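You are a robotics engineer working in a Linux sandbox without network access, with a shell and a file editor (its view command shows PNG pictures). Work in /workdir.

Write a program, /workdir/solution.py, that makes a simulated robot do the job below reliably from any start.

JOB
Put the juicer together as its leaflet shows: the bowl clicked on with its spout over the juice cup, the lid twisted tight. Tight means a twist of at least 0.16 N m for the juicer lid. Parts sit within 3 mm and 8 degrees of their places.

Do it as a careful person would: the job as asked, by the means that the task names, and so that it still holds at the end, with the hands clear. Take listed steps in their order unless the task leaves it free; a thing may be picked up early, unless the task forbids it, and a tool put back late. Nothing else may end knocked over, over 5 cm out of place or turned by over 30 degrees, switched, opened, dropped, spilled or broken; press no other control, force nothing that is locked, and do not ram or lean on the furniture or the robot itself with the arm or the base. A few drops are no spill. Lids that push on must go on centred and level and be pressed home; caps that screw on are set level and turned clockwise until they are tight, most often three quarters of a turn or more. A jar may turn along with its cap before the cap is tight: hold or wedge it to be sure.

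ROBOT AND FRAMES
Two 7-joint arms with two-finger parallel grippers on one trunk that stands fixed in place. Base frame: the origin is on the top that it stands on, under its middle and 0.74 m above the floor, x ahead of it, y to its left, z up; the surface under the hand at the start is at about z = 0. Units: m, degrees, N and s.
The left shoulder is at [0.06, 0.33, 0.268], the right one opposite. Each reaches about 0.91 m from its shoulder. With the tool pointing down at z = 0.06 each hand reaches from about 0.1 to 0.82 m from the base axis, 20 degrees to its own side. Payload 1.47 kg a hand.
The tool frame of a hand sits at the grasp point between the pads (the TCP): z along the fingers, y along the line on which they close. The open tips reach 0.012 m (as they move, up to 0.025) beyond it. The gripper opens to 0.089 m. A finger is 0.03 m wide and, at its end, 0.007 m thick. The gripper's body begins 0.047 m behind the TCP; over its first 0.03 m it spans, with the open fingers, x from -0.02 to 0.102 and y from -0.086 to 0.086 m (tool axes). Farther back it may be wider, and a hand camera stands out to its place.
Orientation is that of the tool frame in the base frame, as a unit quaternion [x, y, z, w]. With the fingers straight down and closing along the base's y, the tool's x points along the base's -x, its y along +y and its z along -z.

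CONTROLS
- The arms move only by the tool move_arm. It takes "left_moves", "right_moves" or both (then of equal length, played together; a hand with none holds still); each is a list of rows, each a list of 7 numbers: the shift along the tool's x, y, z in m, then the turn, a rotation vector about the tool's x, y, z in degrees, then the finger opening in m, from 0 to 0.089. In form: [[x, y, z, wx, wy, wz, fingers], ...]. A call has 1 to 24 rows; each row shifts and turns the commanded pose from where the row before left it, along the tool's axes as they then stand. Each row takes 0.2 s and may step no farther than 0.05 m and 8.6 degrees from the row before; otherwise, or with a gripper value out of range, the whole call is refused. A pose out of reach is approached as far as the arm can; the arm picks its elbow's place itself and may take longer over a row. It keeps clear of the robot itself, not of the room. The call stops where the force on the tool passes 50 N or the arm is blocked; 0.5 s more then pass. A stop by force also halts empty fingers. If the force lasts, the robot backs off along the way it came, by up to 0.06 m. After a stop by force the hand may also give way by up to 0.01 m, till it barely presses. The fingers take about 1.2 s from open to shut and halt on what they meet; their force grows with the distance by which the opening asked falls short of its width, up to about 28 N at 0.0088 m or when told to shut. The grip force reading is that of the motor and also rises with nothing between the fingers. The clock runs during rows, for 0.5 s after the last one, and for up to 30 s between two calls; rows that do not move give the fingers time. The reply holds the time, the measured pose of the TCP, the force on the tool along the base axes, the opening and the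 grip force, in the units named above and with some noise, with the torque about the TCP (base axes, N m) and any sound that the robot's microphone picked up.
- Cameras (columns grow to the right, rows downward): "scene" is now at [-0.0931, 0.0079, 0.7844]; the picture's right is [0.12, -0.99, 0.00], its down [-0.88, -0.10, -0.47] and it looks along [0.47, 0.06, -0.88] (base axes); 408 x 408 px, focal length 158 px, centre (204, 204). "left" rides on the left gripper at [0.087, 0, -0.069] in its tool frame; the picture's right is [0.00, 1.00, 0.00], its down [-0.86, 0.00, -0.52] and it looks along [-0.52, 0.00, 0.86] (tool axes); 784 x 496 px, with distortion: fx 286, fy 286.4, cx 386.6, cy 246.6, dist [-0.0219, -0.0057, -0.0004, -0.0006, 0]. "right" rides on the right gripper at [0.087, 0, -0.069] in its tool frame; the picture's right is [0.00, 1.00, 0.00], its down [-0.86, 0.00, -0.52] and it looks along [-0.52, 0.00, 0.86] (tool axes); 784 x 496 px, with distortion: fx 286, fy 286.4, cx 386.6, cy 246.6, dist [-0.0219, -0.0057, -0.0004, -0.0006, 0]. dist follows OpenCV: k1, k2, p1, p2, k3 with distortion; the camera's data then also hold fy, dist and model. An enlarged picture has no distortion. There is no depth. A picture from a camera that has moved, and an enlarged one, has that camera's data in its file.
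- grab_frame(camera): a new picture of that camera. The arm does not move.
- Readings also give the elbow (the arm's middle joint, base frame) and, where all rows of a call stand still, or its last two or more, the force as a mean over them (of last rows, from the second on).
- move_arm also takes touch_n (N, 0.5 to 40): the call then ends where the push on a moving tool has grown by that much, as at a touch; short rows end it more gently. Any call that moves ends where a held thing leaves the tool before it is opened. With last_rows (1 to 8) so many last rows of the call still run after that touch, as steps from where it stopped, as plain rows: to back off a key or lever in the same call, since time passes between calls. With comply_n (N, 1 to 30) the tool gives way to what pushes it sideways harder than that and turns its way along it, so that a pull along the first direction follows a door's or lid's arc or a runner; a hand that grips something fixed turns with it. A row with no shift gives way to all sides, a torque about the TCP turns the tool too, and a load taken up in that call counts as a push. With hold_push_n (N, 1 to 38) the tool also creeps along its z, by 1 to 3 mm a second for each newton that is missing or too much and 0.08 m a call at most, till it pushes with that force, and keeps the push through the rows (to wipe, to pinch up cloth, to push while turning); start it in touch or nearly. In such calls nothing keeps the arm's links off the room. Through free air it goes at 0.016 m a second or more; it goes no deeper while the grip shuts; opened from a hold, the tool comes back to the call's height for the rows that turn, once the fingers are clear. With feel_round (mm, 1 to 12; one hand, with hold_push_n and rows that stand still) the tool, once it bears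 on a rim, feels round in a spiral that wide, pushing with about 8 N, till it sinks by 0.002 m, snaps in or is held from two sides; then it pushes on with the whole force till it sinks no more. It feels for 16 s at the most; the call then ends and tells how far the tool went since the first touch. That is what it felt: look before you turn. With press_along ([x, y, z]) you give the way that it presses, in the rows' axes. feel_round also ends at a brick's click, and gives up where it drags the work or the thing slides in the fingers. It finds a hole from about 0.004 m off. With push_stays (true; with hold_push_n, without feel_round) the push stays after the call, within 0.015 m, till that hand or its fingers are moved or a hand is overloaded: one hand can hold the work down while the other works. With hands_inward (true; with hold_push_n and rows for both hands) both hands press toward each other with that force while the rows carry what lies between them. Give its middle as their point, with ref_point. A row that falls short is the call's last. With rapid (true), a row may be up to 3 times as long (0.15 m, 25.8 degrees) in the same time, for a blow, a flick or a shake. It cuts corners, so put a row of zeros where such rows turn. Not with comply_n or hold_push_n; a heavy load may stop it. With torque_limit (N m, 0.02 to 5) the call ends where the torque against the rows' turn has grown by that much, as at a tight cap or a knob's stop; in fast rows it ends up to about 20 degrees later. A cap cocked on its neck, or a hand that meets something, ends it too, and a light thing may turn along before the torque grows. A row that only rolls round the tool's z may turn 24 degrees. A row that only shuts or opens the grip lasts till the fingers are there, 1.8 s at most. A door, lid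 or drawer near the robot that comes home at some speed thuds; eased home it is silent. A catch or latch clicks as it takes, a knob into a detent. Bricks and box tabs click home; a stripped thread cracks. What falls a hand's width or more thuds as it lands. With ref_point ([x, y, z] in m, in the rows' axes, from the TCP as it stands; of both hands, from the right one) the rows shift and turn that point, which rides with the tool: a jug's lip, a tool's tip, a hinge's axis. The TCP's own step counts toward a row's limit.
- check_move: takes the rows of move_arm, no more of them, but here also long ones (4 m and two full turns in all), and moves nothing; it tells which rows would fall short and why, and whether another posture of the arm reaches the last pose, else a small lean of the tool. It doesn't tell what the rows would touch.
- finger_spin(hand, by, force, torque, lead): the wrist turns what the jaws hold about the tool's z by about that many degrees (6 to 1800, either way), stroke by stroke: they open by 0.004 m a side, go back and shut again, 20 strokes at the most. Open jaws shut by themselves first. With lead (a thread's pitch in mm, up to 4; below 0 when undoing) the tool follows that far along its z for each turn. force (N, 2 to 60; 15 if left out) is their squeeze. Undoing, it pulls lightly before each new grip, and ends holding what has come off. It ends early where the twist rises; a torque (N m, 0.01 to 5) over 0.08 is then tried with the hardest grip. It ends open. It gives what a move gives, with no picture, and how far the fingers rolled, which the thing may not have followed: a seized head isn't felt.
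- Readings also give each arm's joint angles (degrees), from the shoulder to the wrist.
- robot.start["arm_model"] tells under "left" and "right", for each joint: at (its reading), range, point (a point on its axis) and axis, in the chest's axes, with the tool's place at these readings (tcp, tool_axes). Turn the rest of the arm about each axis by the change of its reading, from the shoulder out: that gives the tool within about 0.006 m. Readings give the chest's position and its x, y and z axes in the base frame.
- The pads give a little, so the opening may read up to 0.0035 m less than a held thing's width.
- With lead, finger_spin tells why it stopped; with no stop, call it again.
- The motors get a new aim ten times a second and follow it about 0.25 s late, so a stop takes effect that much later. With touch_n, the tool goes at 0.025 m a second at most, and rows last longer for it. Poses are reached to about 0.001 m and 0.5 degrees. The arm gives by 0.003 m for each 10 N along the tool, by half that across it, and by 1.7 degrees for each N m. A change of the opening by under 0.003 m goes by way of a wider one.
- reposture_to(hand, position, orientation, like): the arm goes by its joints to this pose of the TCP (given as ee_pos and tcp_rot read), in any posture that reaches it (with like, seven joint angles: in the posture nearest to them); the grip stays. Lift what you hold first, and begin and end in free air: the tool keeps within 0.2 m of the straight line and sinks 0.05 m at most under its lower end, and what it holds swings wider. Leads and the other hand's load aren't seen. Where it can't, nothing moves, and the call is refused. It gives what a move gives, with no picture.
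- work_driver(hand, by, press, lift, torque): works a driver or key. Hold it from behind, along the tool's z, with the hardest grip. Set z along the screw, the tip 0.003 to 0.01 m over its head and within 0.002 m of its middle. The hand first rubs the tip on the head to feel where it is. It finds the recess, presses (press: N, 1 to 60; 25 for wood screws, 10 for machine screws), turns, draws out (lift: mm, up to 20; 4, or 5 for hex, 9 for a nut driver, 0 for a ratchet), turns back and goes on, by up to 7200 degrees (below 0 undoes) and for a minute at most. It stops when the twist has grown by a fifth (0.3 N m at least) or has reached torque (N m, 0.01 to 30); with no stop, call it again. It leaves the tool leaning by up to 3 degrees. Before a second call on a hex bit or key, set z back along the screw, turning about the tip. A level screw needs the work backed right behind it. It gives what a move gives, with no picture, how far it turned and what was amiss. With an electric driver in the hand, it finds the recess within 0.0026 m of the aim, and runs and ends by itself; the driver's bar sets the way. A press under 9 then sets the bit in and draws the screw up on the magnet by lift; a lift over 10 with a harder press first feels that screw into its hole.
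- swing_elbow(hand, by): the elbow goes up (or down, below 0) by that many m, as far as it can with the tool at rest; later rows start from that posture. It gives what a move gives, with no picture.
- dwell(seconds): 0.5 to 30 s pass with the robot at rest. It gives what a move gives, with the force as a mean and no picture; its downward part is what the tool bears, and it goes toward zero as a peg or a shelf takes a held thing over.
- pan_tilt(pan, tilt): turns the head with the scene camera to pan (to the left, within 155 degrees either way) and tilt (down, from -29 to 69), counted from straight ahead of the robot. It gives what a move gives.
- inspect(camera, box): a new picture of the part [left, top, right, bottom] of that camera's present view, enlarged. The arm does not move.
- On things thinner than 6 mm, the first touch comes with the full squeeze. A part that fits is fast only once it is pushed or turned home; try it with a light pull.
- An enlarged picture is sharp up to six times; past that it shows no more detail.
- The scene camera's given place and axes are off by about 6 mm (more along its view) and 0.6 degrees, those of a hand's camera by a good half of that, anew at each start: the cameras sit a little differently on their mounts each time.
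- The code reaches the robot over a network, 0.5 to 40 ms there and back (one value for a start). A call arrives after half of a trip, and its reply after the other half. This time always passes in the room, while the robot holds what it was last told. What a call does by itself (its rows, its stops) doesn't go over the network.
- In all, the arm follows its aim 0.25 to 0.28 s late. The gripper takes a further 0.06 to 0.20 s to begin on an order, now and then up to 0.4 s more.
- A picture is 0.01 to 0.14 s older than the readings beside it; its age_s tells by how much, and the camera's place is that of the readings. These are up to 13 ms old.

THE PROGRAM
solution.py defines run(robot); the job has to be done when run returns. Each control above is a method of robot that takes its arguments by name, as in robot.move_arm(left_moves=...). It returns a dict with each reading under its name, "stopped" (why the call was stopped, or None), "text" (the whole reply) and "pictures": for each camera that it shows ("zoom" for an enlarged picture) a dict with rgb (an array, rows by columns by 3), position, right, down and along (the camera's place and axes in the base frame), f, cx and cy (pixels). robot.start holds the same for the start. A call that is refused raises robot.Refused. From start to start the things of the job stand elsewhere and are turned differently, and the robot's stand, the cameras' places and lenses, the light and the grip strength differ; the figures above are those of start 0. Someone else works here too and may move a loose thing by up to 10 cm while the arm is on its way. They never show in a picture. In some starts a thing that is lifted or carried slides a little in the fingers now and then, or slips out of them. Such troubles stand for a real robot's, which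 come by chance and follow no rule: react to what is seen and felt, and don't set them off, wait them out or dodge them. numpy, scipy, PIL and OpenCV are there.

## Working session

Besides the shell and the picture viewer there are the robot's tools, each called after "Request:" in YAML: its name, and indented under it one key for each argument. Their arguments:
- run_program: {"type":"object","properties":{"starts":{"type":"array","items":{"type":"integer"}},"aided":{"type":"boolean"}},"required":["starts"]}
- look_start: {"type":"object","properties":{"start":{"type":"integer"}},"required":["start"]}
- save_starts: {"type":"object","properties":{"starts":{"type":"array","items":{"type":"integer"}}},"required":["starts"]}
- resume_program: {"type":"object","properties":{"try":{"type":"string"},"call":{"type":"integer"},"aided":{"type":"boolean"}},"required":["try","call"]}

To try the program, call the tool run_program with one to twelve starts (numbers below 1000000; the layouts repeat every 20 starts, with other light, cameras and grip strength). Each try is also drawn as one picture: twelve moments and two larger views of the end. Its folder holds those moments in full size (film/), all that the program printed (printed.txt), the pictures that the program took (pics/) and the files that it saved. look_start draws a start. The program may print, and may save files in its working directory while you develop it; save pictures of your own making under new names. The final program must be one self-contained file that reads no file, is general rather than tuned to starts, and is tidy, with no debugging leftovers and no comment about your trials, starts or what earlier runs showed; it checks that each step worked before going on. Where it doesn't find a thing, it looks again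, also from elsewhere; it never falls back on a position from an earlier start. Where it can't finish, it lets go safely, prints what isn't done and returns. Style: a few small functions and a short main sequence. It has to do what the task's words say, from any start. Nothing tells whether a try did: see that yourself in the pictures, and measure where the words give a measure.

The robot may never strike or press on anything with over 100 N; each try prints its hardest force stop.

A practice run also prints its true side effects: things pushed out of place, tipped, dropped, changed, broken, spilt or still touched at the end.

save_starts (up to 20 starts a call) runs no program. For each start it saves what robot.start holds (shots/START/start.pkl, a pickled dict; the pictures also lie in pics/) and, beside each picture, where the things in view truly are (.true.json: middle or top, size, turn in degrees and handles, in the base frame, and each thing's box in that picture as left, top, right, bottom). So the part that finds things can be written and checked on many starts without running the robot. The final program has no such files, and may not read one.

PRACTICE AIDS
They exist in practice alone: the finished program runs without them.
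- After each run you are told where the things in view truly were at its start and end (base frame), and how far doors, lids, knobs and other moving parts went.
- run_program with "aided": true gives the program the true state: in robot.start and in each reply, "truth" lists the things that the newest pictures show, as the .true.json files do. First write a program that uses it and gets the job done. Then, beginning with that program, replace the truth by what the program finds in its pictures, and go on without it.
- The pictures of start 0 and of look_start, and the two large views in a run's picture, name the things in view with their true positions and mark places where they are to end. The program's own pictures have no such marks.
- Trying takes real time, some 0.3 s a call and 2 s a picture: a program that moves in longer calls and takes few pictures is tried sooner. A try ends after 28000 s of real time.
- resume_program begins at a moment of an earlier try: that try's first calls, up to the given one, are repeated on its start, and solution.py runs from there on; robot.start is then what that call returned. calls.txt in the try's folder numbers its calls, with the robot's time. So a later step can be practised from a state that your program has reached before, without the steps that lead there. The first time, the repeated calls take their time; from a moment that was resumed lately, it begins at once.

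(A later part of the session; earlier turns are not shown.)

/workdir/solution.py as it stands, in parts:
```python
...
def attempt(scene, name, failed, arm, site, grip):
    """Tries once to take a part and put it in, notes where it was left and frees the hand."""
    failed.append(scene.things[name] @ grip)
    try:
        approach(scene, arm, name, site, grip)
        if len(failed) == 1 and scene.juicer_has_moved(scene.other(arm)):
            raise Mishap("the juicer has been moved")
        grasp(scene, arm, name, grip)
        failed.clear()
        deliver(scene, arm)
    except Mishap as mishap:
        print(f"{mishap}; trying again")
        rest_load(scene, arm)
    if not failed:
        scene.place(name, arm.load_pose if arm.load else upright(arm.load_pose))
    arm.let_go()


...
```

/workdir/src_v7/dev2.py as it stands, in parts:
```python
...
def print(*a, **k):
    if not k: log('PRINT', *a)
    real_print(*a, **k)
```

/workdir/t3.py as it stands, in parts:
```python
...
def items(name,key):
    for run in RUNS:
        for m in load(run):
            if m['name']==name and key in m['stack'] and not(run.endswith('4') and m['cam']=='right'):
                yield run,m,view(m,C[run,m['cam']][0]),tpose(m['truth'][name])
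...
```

```bash
cd /workdir && cat > /tmp/meas2.py <<'E'
import numpy as np
D={
270:((.238,.068,152),(.268,.123),(.216,.066,151),[(.22,.035),(.22,.035),(.221,.036),(.222,.035),(.221,.035)]),
271:((.256,.061,-56),(.203,.025),(.276,.053,-57),[(.285,.082),(.284,.082),(.286,.081),(.286,.083),(.286,.082)]),
272:((.293,.13,161),(.314,.191),(.271,.125,161),[(.281,.096),(.28,.096),(.281,.095),(.282,.095),(.281,.096)]),
273:((.247,.011,128),(.298,.051),(.226,.019,128),[(.218,-.012),(.217,-.012),(.219,-.011),(.217,-.011),(.218,-.011)]),
274:((.212,-.012,5),(.218,-.074),(.23,.002,6),[(.208,.025),(.208,.026),(.209,.025),(.209,.024),(.209,.024)]),
275:((.246,.135,-70),(.185,.114),(.263,.121,-71),[(.28,.147),(.279,.147),(.28,.148),(.279,.147),(.28,.147)]),
276:((.303,.102,-117),(.246,.131),(.305,.079,-117),[(.334,.084),(.335,.084),(.336,.085),(.335,.084),(.335,.085)]),
277:((.245,.06,123),(.299,.095),(.224,.069,123),[(.213,.04),(.213,.039),(.213,.04),(.214,.039),(.214,.04)]),
278:((.308,.036,-74),(.247,.017),(.325,.021,-74),[(.342,.046),(.342,.046),(.343,.046),(.343,.046)]),
279:((.3,.011,24),(.326,-.048),(.312,.03,24),[(.284,.045),(.283,.045),(.284,.045),(.284,.044),(.285,.045)]),
}
def loc(b,p):
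    a=np.radians(b[2]);d=np.array(p[:2])-b[:2]
    return 1000*np.array([d[0]*np.cos(a)+d[1]*np.sin(a),-d[0]*np.sin(a)+d[1]*np.cos(a)])
ax=np.array([0,36.7])
for k,(b,c,w,ps) in D.items():
    print(k,'cup',loc(b,c).round(1),'bowl',loc(b,w).round(1),w[2]-b[2],'max off',max(np.linalg.norm(loc(b,p)-ax) for p in ps).round(1))
E
python3 /tmp/meas2.py
python3 - <<'E'
from PIL import Image, ImageDraw
import glob
W=Image.new('RGB',(5*400,2*400))
for i,s in enumerate(range(270,280)):
    f=sorted(glob.glob(f'/workdir/runs/055_start{s}/film/*.png'))[-1]
    im=Image.open(f).convert('RGB'); w,h=im.size
    im=im.crop((int(w*.15),int(h*.25),int(w*.85),int(h*.85))).resize((400,400),Image.LANCZOS)
    ImageDraw.Draw(im).text((5,5),str(s),fill='yellow')
    W.paste(im,((i%5)*400,(i//5)*400))
W.save('/workdir/ends_055.png')
E
tail -170 runs/055_start279/calls.txt | awk '{printf "%s:%s:%s ", $1,$2,substr($4,1,5)}' | fold -w 220; echo; ls runs/055_start279/pics | grep png | tail -60 | tr '\n' ' '
```

```text
270 cup [ -0.7 -62.6] bowl [18.5 12.1] -1 max off 1.4
271 cup [  0.2 -64.1] bowl [17.8 12.1] -1 max off 2.5
272 cup [  0.  -64.5] bowl [19.2 11.9] 0 max off 1.3
273 cup [  0.1 -64.8] bowl [19.2 11.6] 0 max off 1.2
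274 cup [  0.6 -62.3] bowl [19.2 12.4] 1 max off 1.6
275 cup [ -1.1 -64.5] bowl [19.  11.2] -1 max off 1.6
276 cup [  0. -64.] bowl [19.6 12.2] 0 max off 2.2
277 cup [ -0.1 -64.4] bowl [19.  12.7] 0 max off 1.6
278 cup [  1.5 -63.9] bowl [19.1 12.2] 0 max off 1.3
279 cup [ -0.2 -64.5] bowl [18.7 12.5] 0 max off 2.1
245:434.6:move_ 246:436.5:move_ 247:436.6:inspe 248:439.0:move_ 249:439.7:move_ 250:439.8:inspe 251:441.0:move_ 252:446.4:move_ 253:450.1:move_ 254:451.7:move_ 255:452.8:move_ 256:454.2:move_ 257:456.6:move_ 258:457.9:mo
ve_ 259:459.5:move_ 260:459.5:inspe 261:459.6:inspe 262:459.7:inspe 263:461.5:inspe 264:461.6:inspe 265:463.8:check 266:465.1:move_ 267:466.5:move_ 268:468.0:move_ 269:469.5:move_ 270:472.9:move_ 271:472.9:inspe 272:474.
2:move_ 273:476.1:move_ 274:477.1:move_ 275:478.5:move_ 276:479.6:move_ 277:481.1:move_ 278:482.3:move_ 279:483.4:move_ 280:484.6:move_ 281:487.4:move_ 282:488.5:move_ 283:489.3:move_ 284:489.3:inspe 285:489.4:inspe 286:
489.4:inspe 287:490.9:check 288:494.1:move_ 289:498.9:move_ 290:499.0:inspe 291:500.2:move_ 292:501.5:move_ 293:502.2:move_ 294:503.6:move_ 295:504.6:move_ 296:507.5:move_ 297:508.3:move_ 298:509.0:move_ 299:509.8:move_ 
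300:509.8:inspe 301:509.9:inspe 302:510.0:inspe 303:511.4:check 304:512.8:move_ 305:513.8:swing 306:514.9:move_ 307:516.1:move_ 308:517.2:move_ 309:518.2:move_ 310:518.2:inspe 311:519.4:move_ 312:521.5:move_ 313:523.4:mo
ve_ 314:524.8:move_ 315:525.8:move_ 316:525.8:inspe 317:531.4:move_ 318:532.9:move_ 319:534.5:move_ 320:535.6:swing 321:537.2:move_ 322:538.2:swing 323:540.6:move_ 324:540.6:inspe 325:543.7:move_ 326:546.3:move_ 327:547.
7:move_ 328:548.9:move_ 329:550.2:move_ 330:552.9:move_ 331:554.5:move_ 332:556.0:move_ 333:558.0:move_ 334:559.1:swing 335:560.7:move_ 336:561.9:swing 337:564.8:move_ 338:566.1:swing 339:566.8:move_ 340:568.2:move_ 341:
568.9:move_ 342:569.0:inspe 343:569.0:inspe 344:569.1:inspe 345:570.3:check 346:570.4:check 347:570.4:check 348:572.0:move_ 349:573.2:swing 350:574.7:move_ 351:575.7:swing 352:577.2:move_ 353:578.4:swing 354:580.0:move_ 
355:580.9:move_ 356:581.0:inspe 357:582.1:move_ 358:584.0:move_ 359:586.0:move_ 360:586.0:inspe 361:588.3:move_ 362:589.0:move_ 363:589.1:inspe 364:590.5:move_ 365:592.6:move_ 366:594.8:move_ 367:596.2:swing 368:597.9:mo
ve_ 369:599.7:move_ 370:599.7:inspe 371:601.0:move_ 372:603.2:move_ 373:604.4:move_ 374:605.3:move_ 375:606.7:move_ 376:607.6:move_ 377:609.0:move_ 378:610.4:move_ 379:611.7:move_ 380:612.9:move_ 381:615.6:move_ 382:616.
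8:move_ 383:617.6:move_ 384:617.6:inspe 385:617.7:inspe 386:617.7:inspe 387:618.8:check 388:621.7:move_ 389:621.8:inspe 390:623.3:move_ 391:625.3:move_ 392:627.2:move_ 393:627.3:inspe 394:629.6:move_ 395:630.4:move_ 396:
630.5:inspe 397:631.9:move_ 398:635.6:move_ 399:635.6:inspe 400:640.3:move_ 401:640.3:inspe 402:642.3:move_ 403:642.3:inspe 404:643.5:move_ 405:645.6:move_ 406:646.4:move_ 407:648.6:move_ 408:652.5:move_ 409:654.1:move_ 
410:656.0:move_ 411:657.1:move_ 412:658.5:move_ 413:658.5:inspe 414:662.2:move_ 
155_zoom.png 160_zoom.png 164_zoom.png 167_zoom.png 171_zoom.png 173_zoom.png 175_zoom.png 183_zoom.png 191_zoom.png 199_zoom.png 204_zoom.png 208_zoom.png 211_zoom.png 214_zoom.png 216_zoom.png 218_zoom.png 226_zoom.png 231_zoom.png 235_zoom.png 238_zoom.png 243_zoom.png 245_zoom.png 247_zoom.png 273_zoom.png 278_zoom.png 282_zoom.png 285_zoom.png 296_zoom.png 297_zoom.png 298_zoom.png 299_zoom.png 300_zoom.png 307_zoom.png 321_zoom.png 322_zoom.png 323_zoom.png 327_zoom.png 338_zoom.png 339_zoom.png 340_zoom.png 348_zoom.png 354_zoom.png 363_zoom.png 382_zoom.png 383_zoom.png 384_zoom.png 396_zoom.png 400_zoom.png 403_zoom.png 411_zoom.png 425_zoom.png 426_zoom.png 427_zoom.png 431_zoom.png 435_zoom.png 438_zoom.png 441_zoom.png 443_zoom.png 445_zoom.png 456_zoom.png 
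```

View /workdir/ends_055.png

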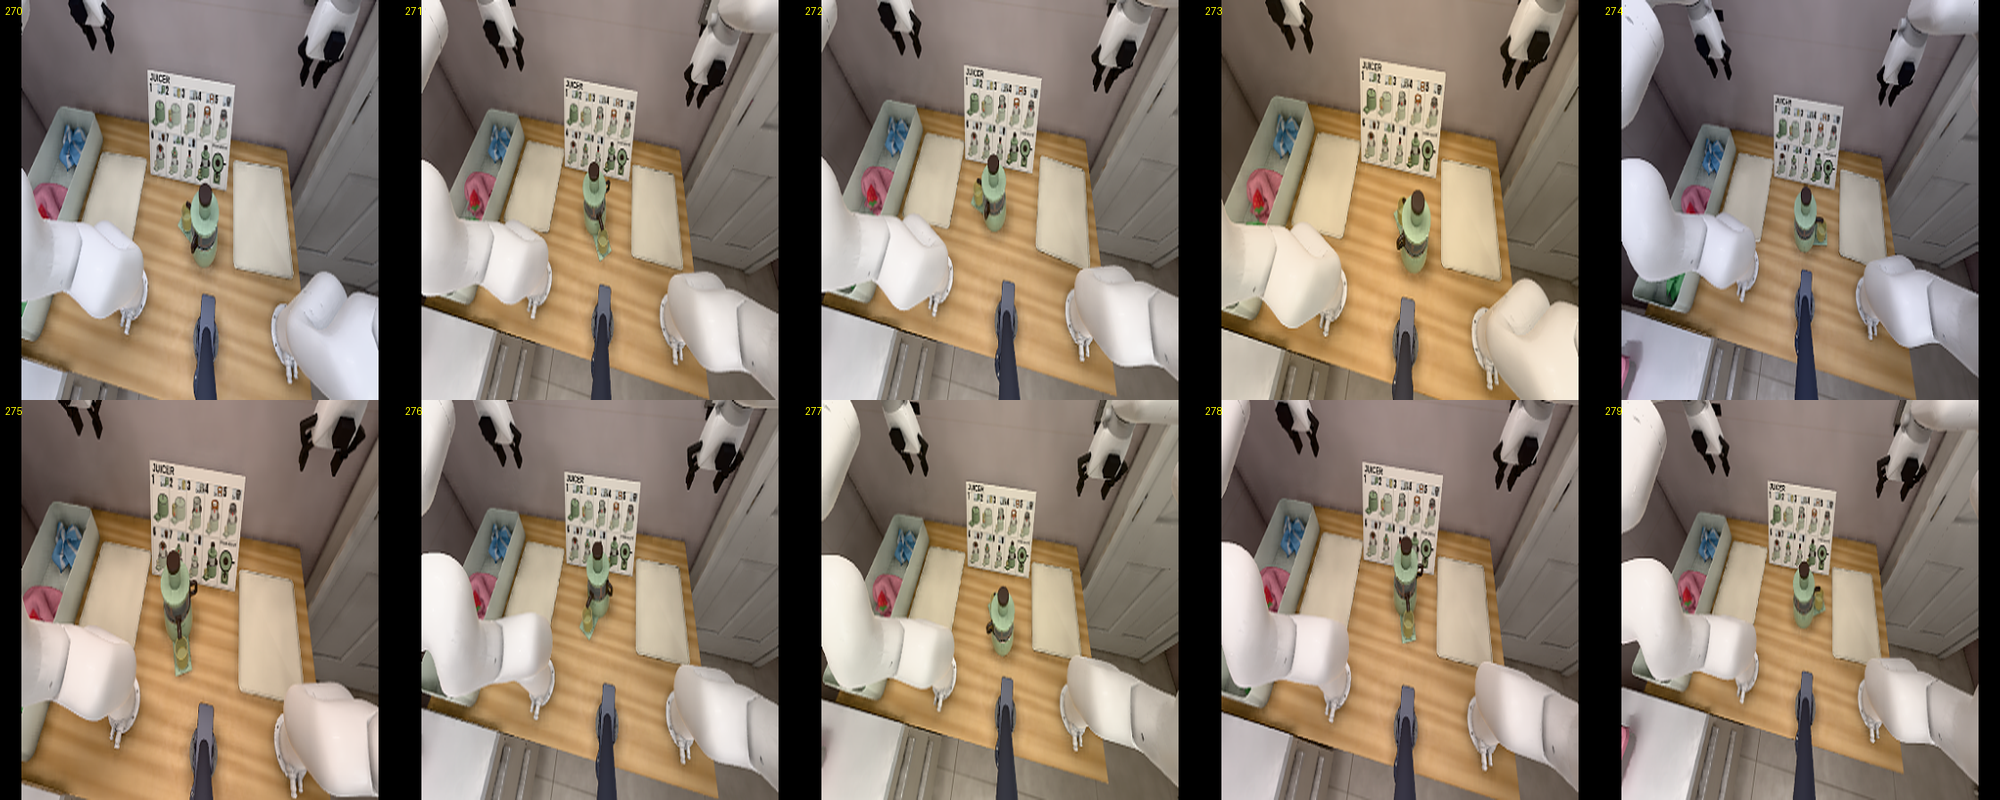

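View /workdir/runs/055_start279/film.png

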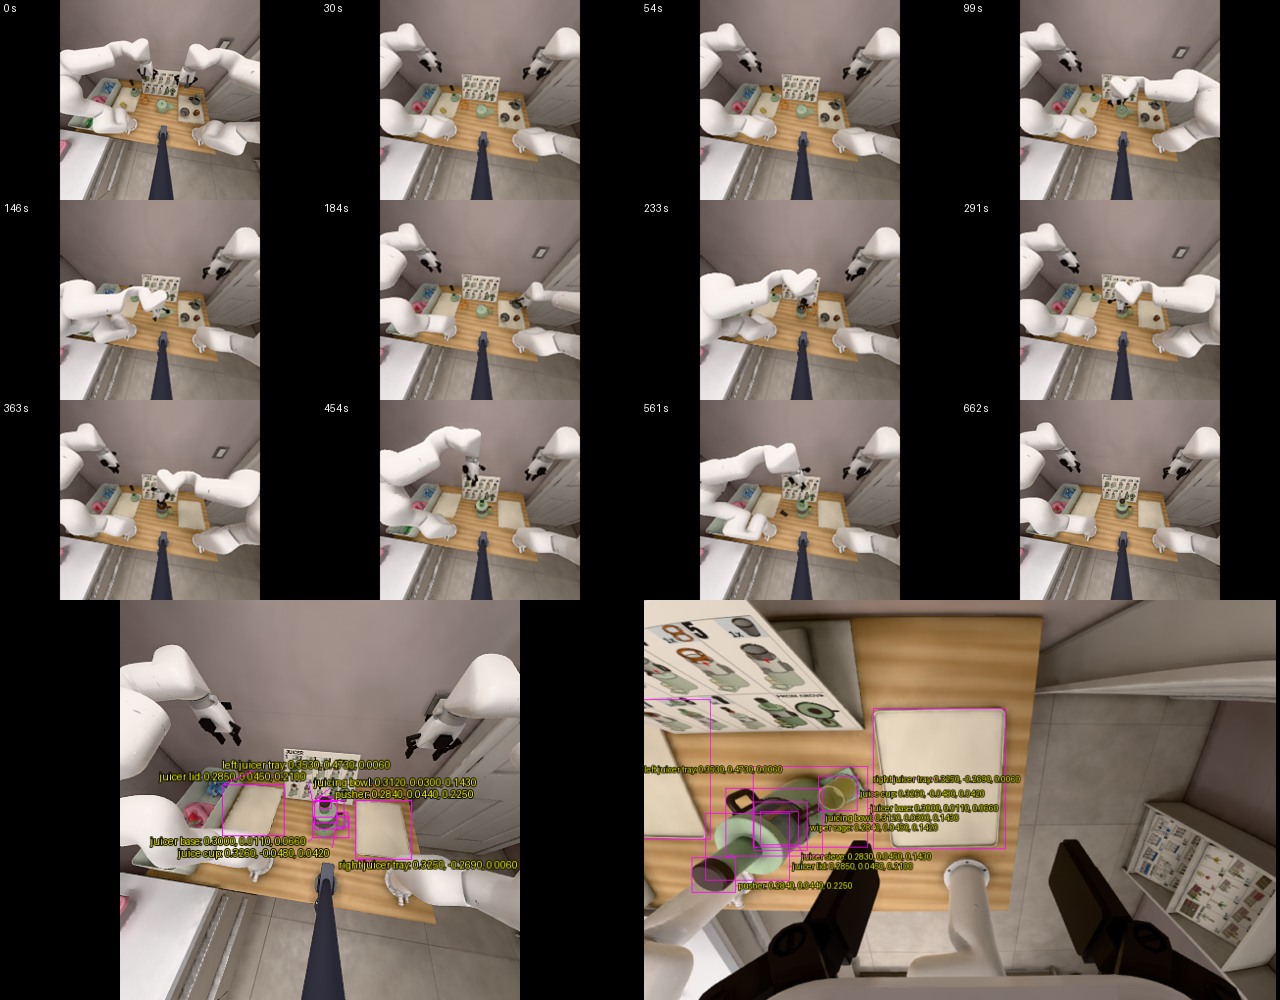

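```bash
cd /workdir && python3 - <<'E'
from PIL import Image, ImageDraw
names=[285,296,297,298,299,300,307,321,322,323,327,338,339,340,348]
W=Image.new('RGB',(5*380,3*330))
for i,n in enumerate(names):
    im=Image.open(f'/workdir/runs/055_start279/pics/{n}_zoom.png').convert('RGB'); im.thumbnail((380,330))
    ImageDraw.Draw(im).text((5,5),str(n),fill='yellow')
    W.paste(im,((i%5)*380,(i//5)*330))
W.save('/workdir/m279.png')
E
grep -n "met something" -B22 -A8 solution.py | head -70
```

```text
1380-            if put > -0.035:
1381-                plans.append((min(pick, put) + 0.2 * (pick + put), choice, pose))
1382-        for _, (arm, site, grip), pose in sorted(plans, key=lambda one: -one[0])[:12]:
1383-            scene.make_way(arm)
1384-            if arm.confirms(backed(scene.things[name] @ grip, 0.07), scene.things[name] @ grip, raised(pose, 0.03) @ grip):
1385-                return arm, site, grip
1386-    return None
1387-
1388-
1389-# ---------------------------------------------------------------- handling the parts
1390-
1391-def approach(scene, arm, name, site, grip):
1392-    """Brings the open fingers round a part, after a close look at it."""
1393-    arm.opening, arm.site = site.opening, site
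1394-    known = scene.things[name]
1395-    arm.travel(backed(known @ grip, 0.07), scene.room(arm))
1396-    _, pose = scene.sight(arm, name)
1397-    scene.place(name, pose)
1398-    goal = pose @ grip
1399-    if abs(pose - known)[:3].max() > 0.35 or merit(arm, goal[None], arm.points, scene.room(arm, name), 0.05)[0] < -0.04:
1400-        raise Mishap(f"the {name} lies otherwise than it seemed")
1401-    if any(arm.move(backed(goal, back), step=0.008, touch_n=5) for back in (0.07, 0.035, 0)):
1402:        raise Mishap(f"the fingers met something at the {name}")
1403-
1404-
1405-def grasp(scene, arm, name, grip):
1406-    """Shuts the fingers; in the juicer they may catch a neighbour's wall too, so the width has to be right."""
1407-    arm.fingers(0.0)
1408-    if not arm.holds(0.004 if scene.things[name][2, 3] > 0.09 else 0.008):
1409-        raise Mishap(f"the fingers did not close on the {name}")
1410-    arm.load, arm.grip = name, grip
```

View /workdir/m279.png

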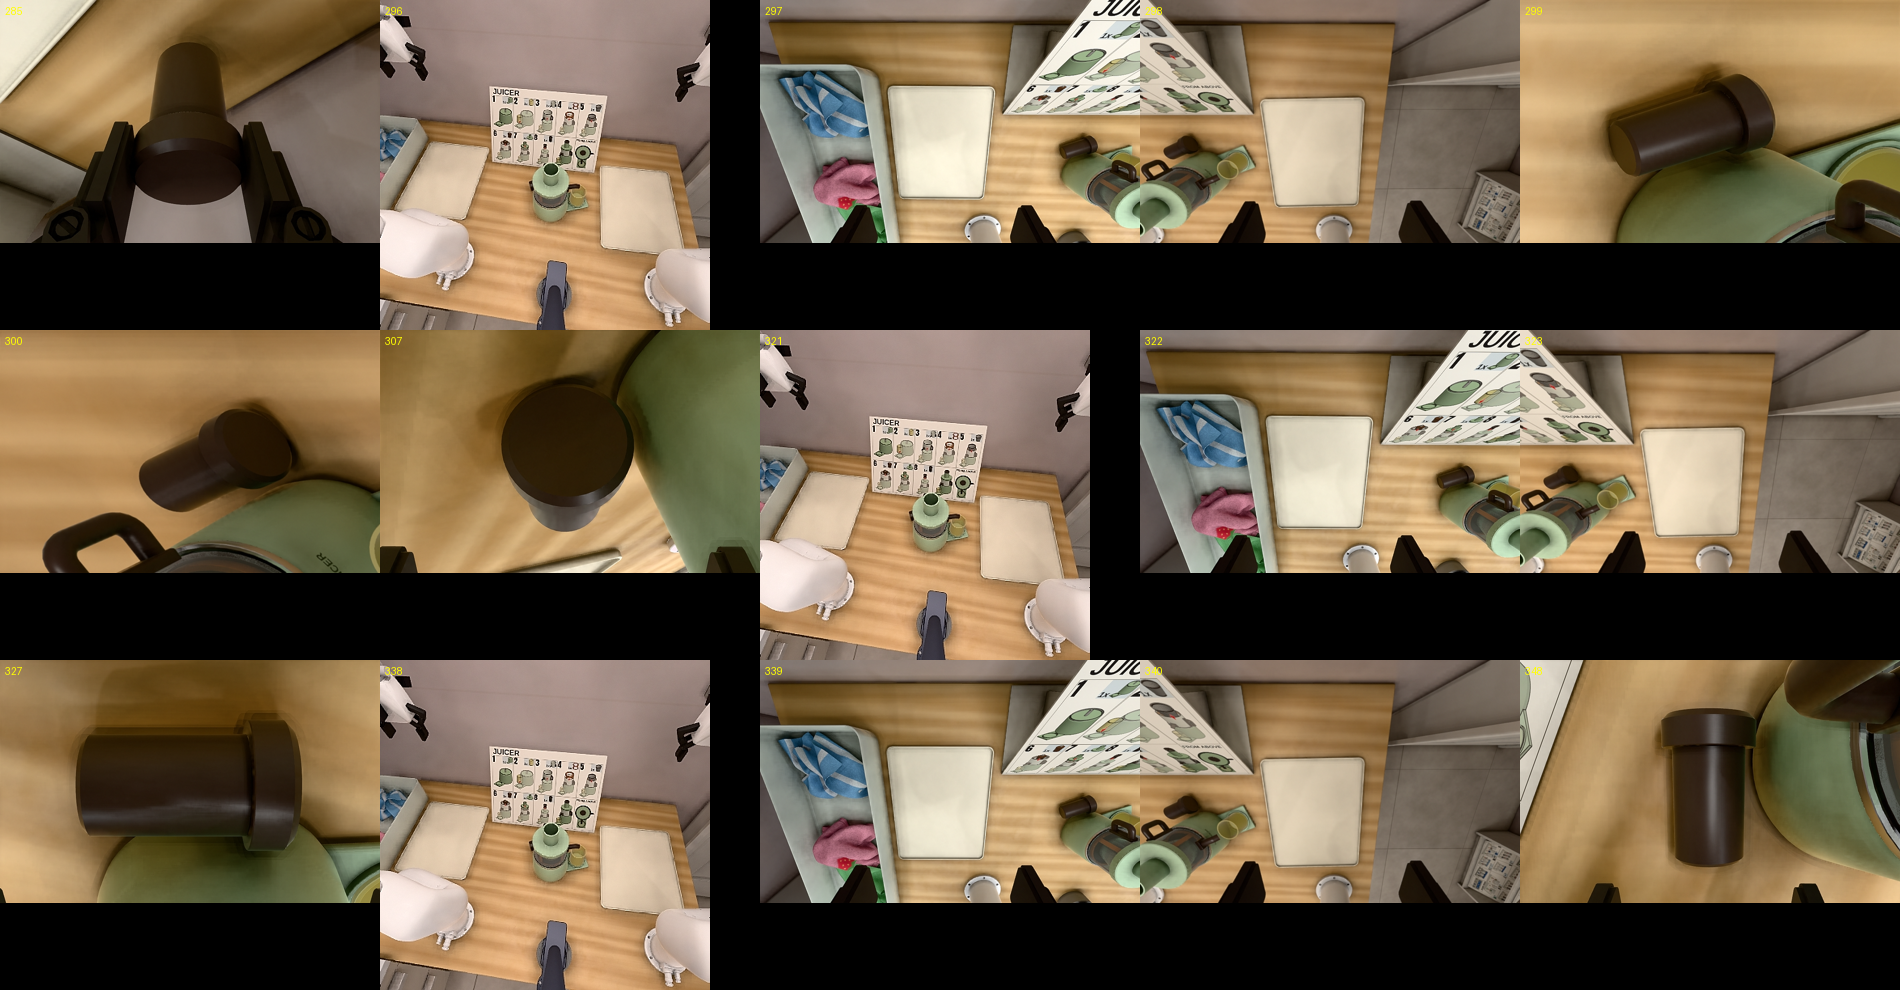

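```bash
cd /workdir && cmp solution.py runs/055_start279/solution.py && cmp solution.py runs/054_start260/solution.py && echo "same file as tried"; grep -n "^import\|^from" solution.py; grep -n -i "truth\|open(\|\.save\|imwrite\|pickle\|debug\|trial\|earlier run\|start [0-9]\|todo" solution.py | head; grep -n "print(" solution.py; sed -n '/^def run/,$p' solution.py; cat runs/05[45]_start*/printed.txt | grep -v "is in place" | sed 's/; trying again//' | sort | uniq -c | sort -rn; grep -l "left the fingers" runs/05[45]_start*/printed.txt | wc -l
```

```text
same file as tried
6:from contextlib import suppress
7:from dataclasses import dataclass, replace
8:from functools import cached_property
9:from itertools import product
11:import cv2
12:import numpy as np
13:from scipy.ndimage import maximum_filter1d
14:from scipy.spatial.transform import Rotation, Slerp
1575:        print(f"{mishap}; trying again")
1591:            print(f"no hand can take the {name} where it seems to lie; looking again")
1630:            print(f"the {name} is in place")
1632:        print(f"Not done: {', '.join(name for name in STEPS if name not in scene.mounted)}, as {trouble}")
def run(robot):
    scene = Scene(robot)
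    try:
        scene.get_bearings()
        for name in STEPS:
            mount(scene, name)
            print(f"the {name} is in place")
    except (Trouble, Mishap, robot.Refused) as trouble:
        print(f"Not done: {', '.join(name for name in STEPS if name not in scene.mounted)}, as {trouble}")
    withdraw(scene)
      3 the pusher needs another grip
      2 the pusher has left the fingers
      2 the juicer lid has left the fingers
      2 the fingers met something at the pusher
      2 the fingers did not close on the juice cup
      2 the auger has left the fingers
      1 the wiper cage has left the fingers
      1 the juicing bowl lies otherwise than it seemed
      1 the juicing bowl has left the fingers
      1 the juicing bowl cannot be made out in the fingers
      1 the juicer sieve has left the fingers
      1 the juice cup is not where it was
      1 the fingers did not close on the juicer sieve
      1 the fingers did not close on the auger
      1 the auger needs another grip
7
```

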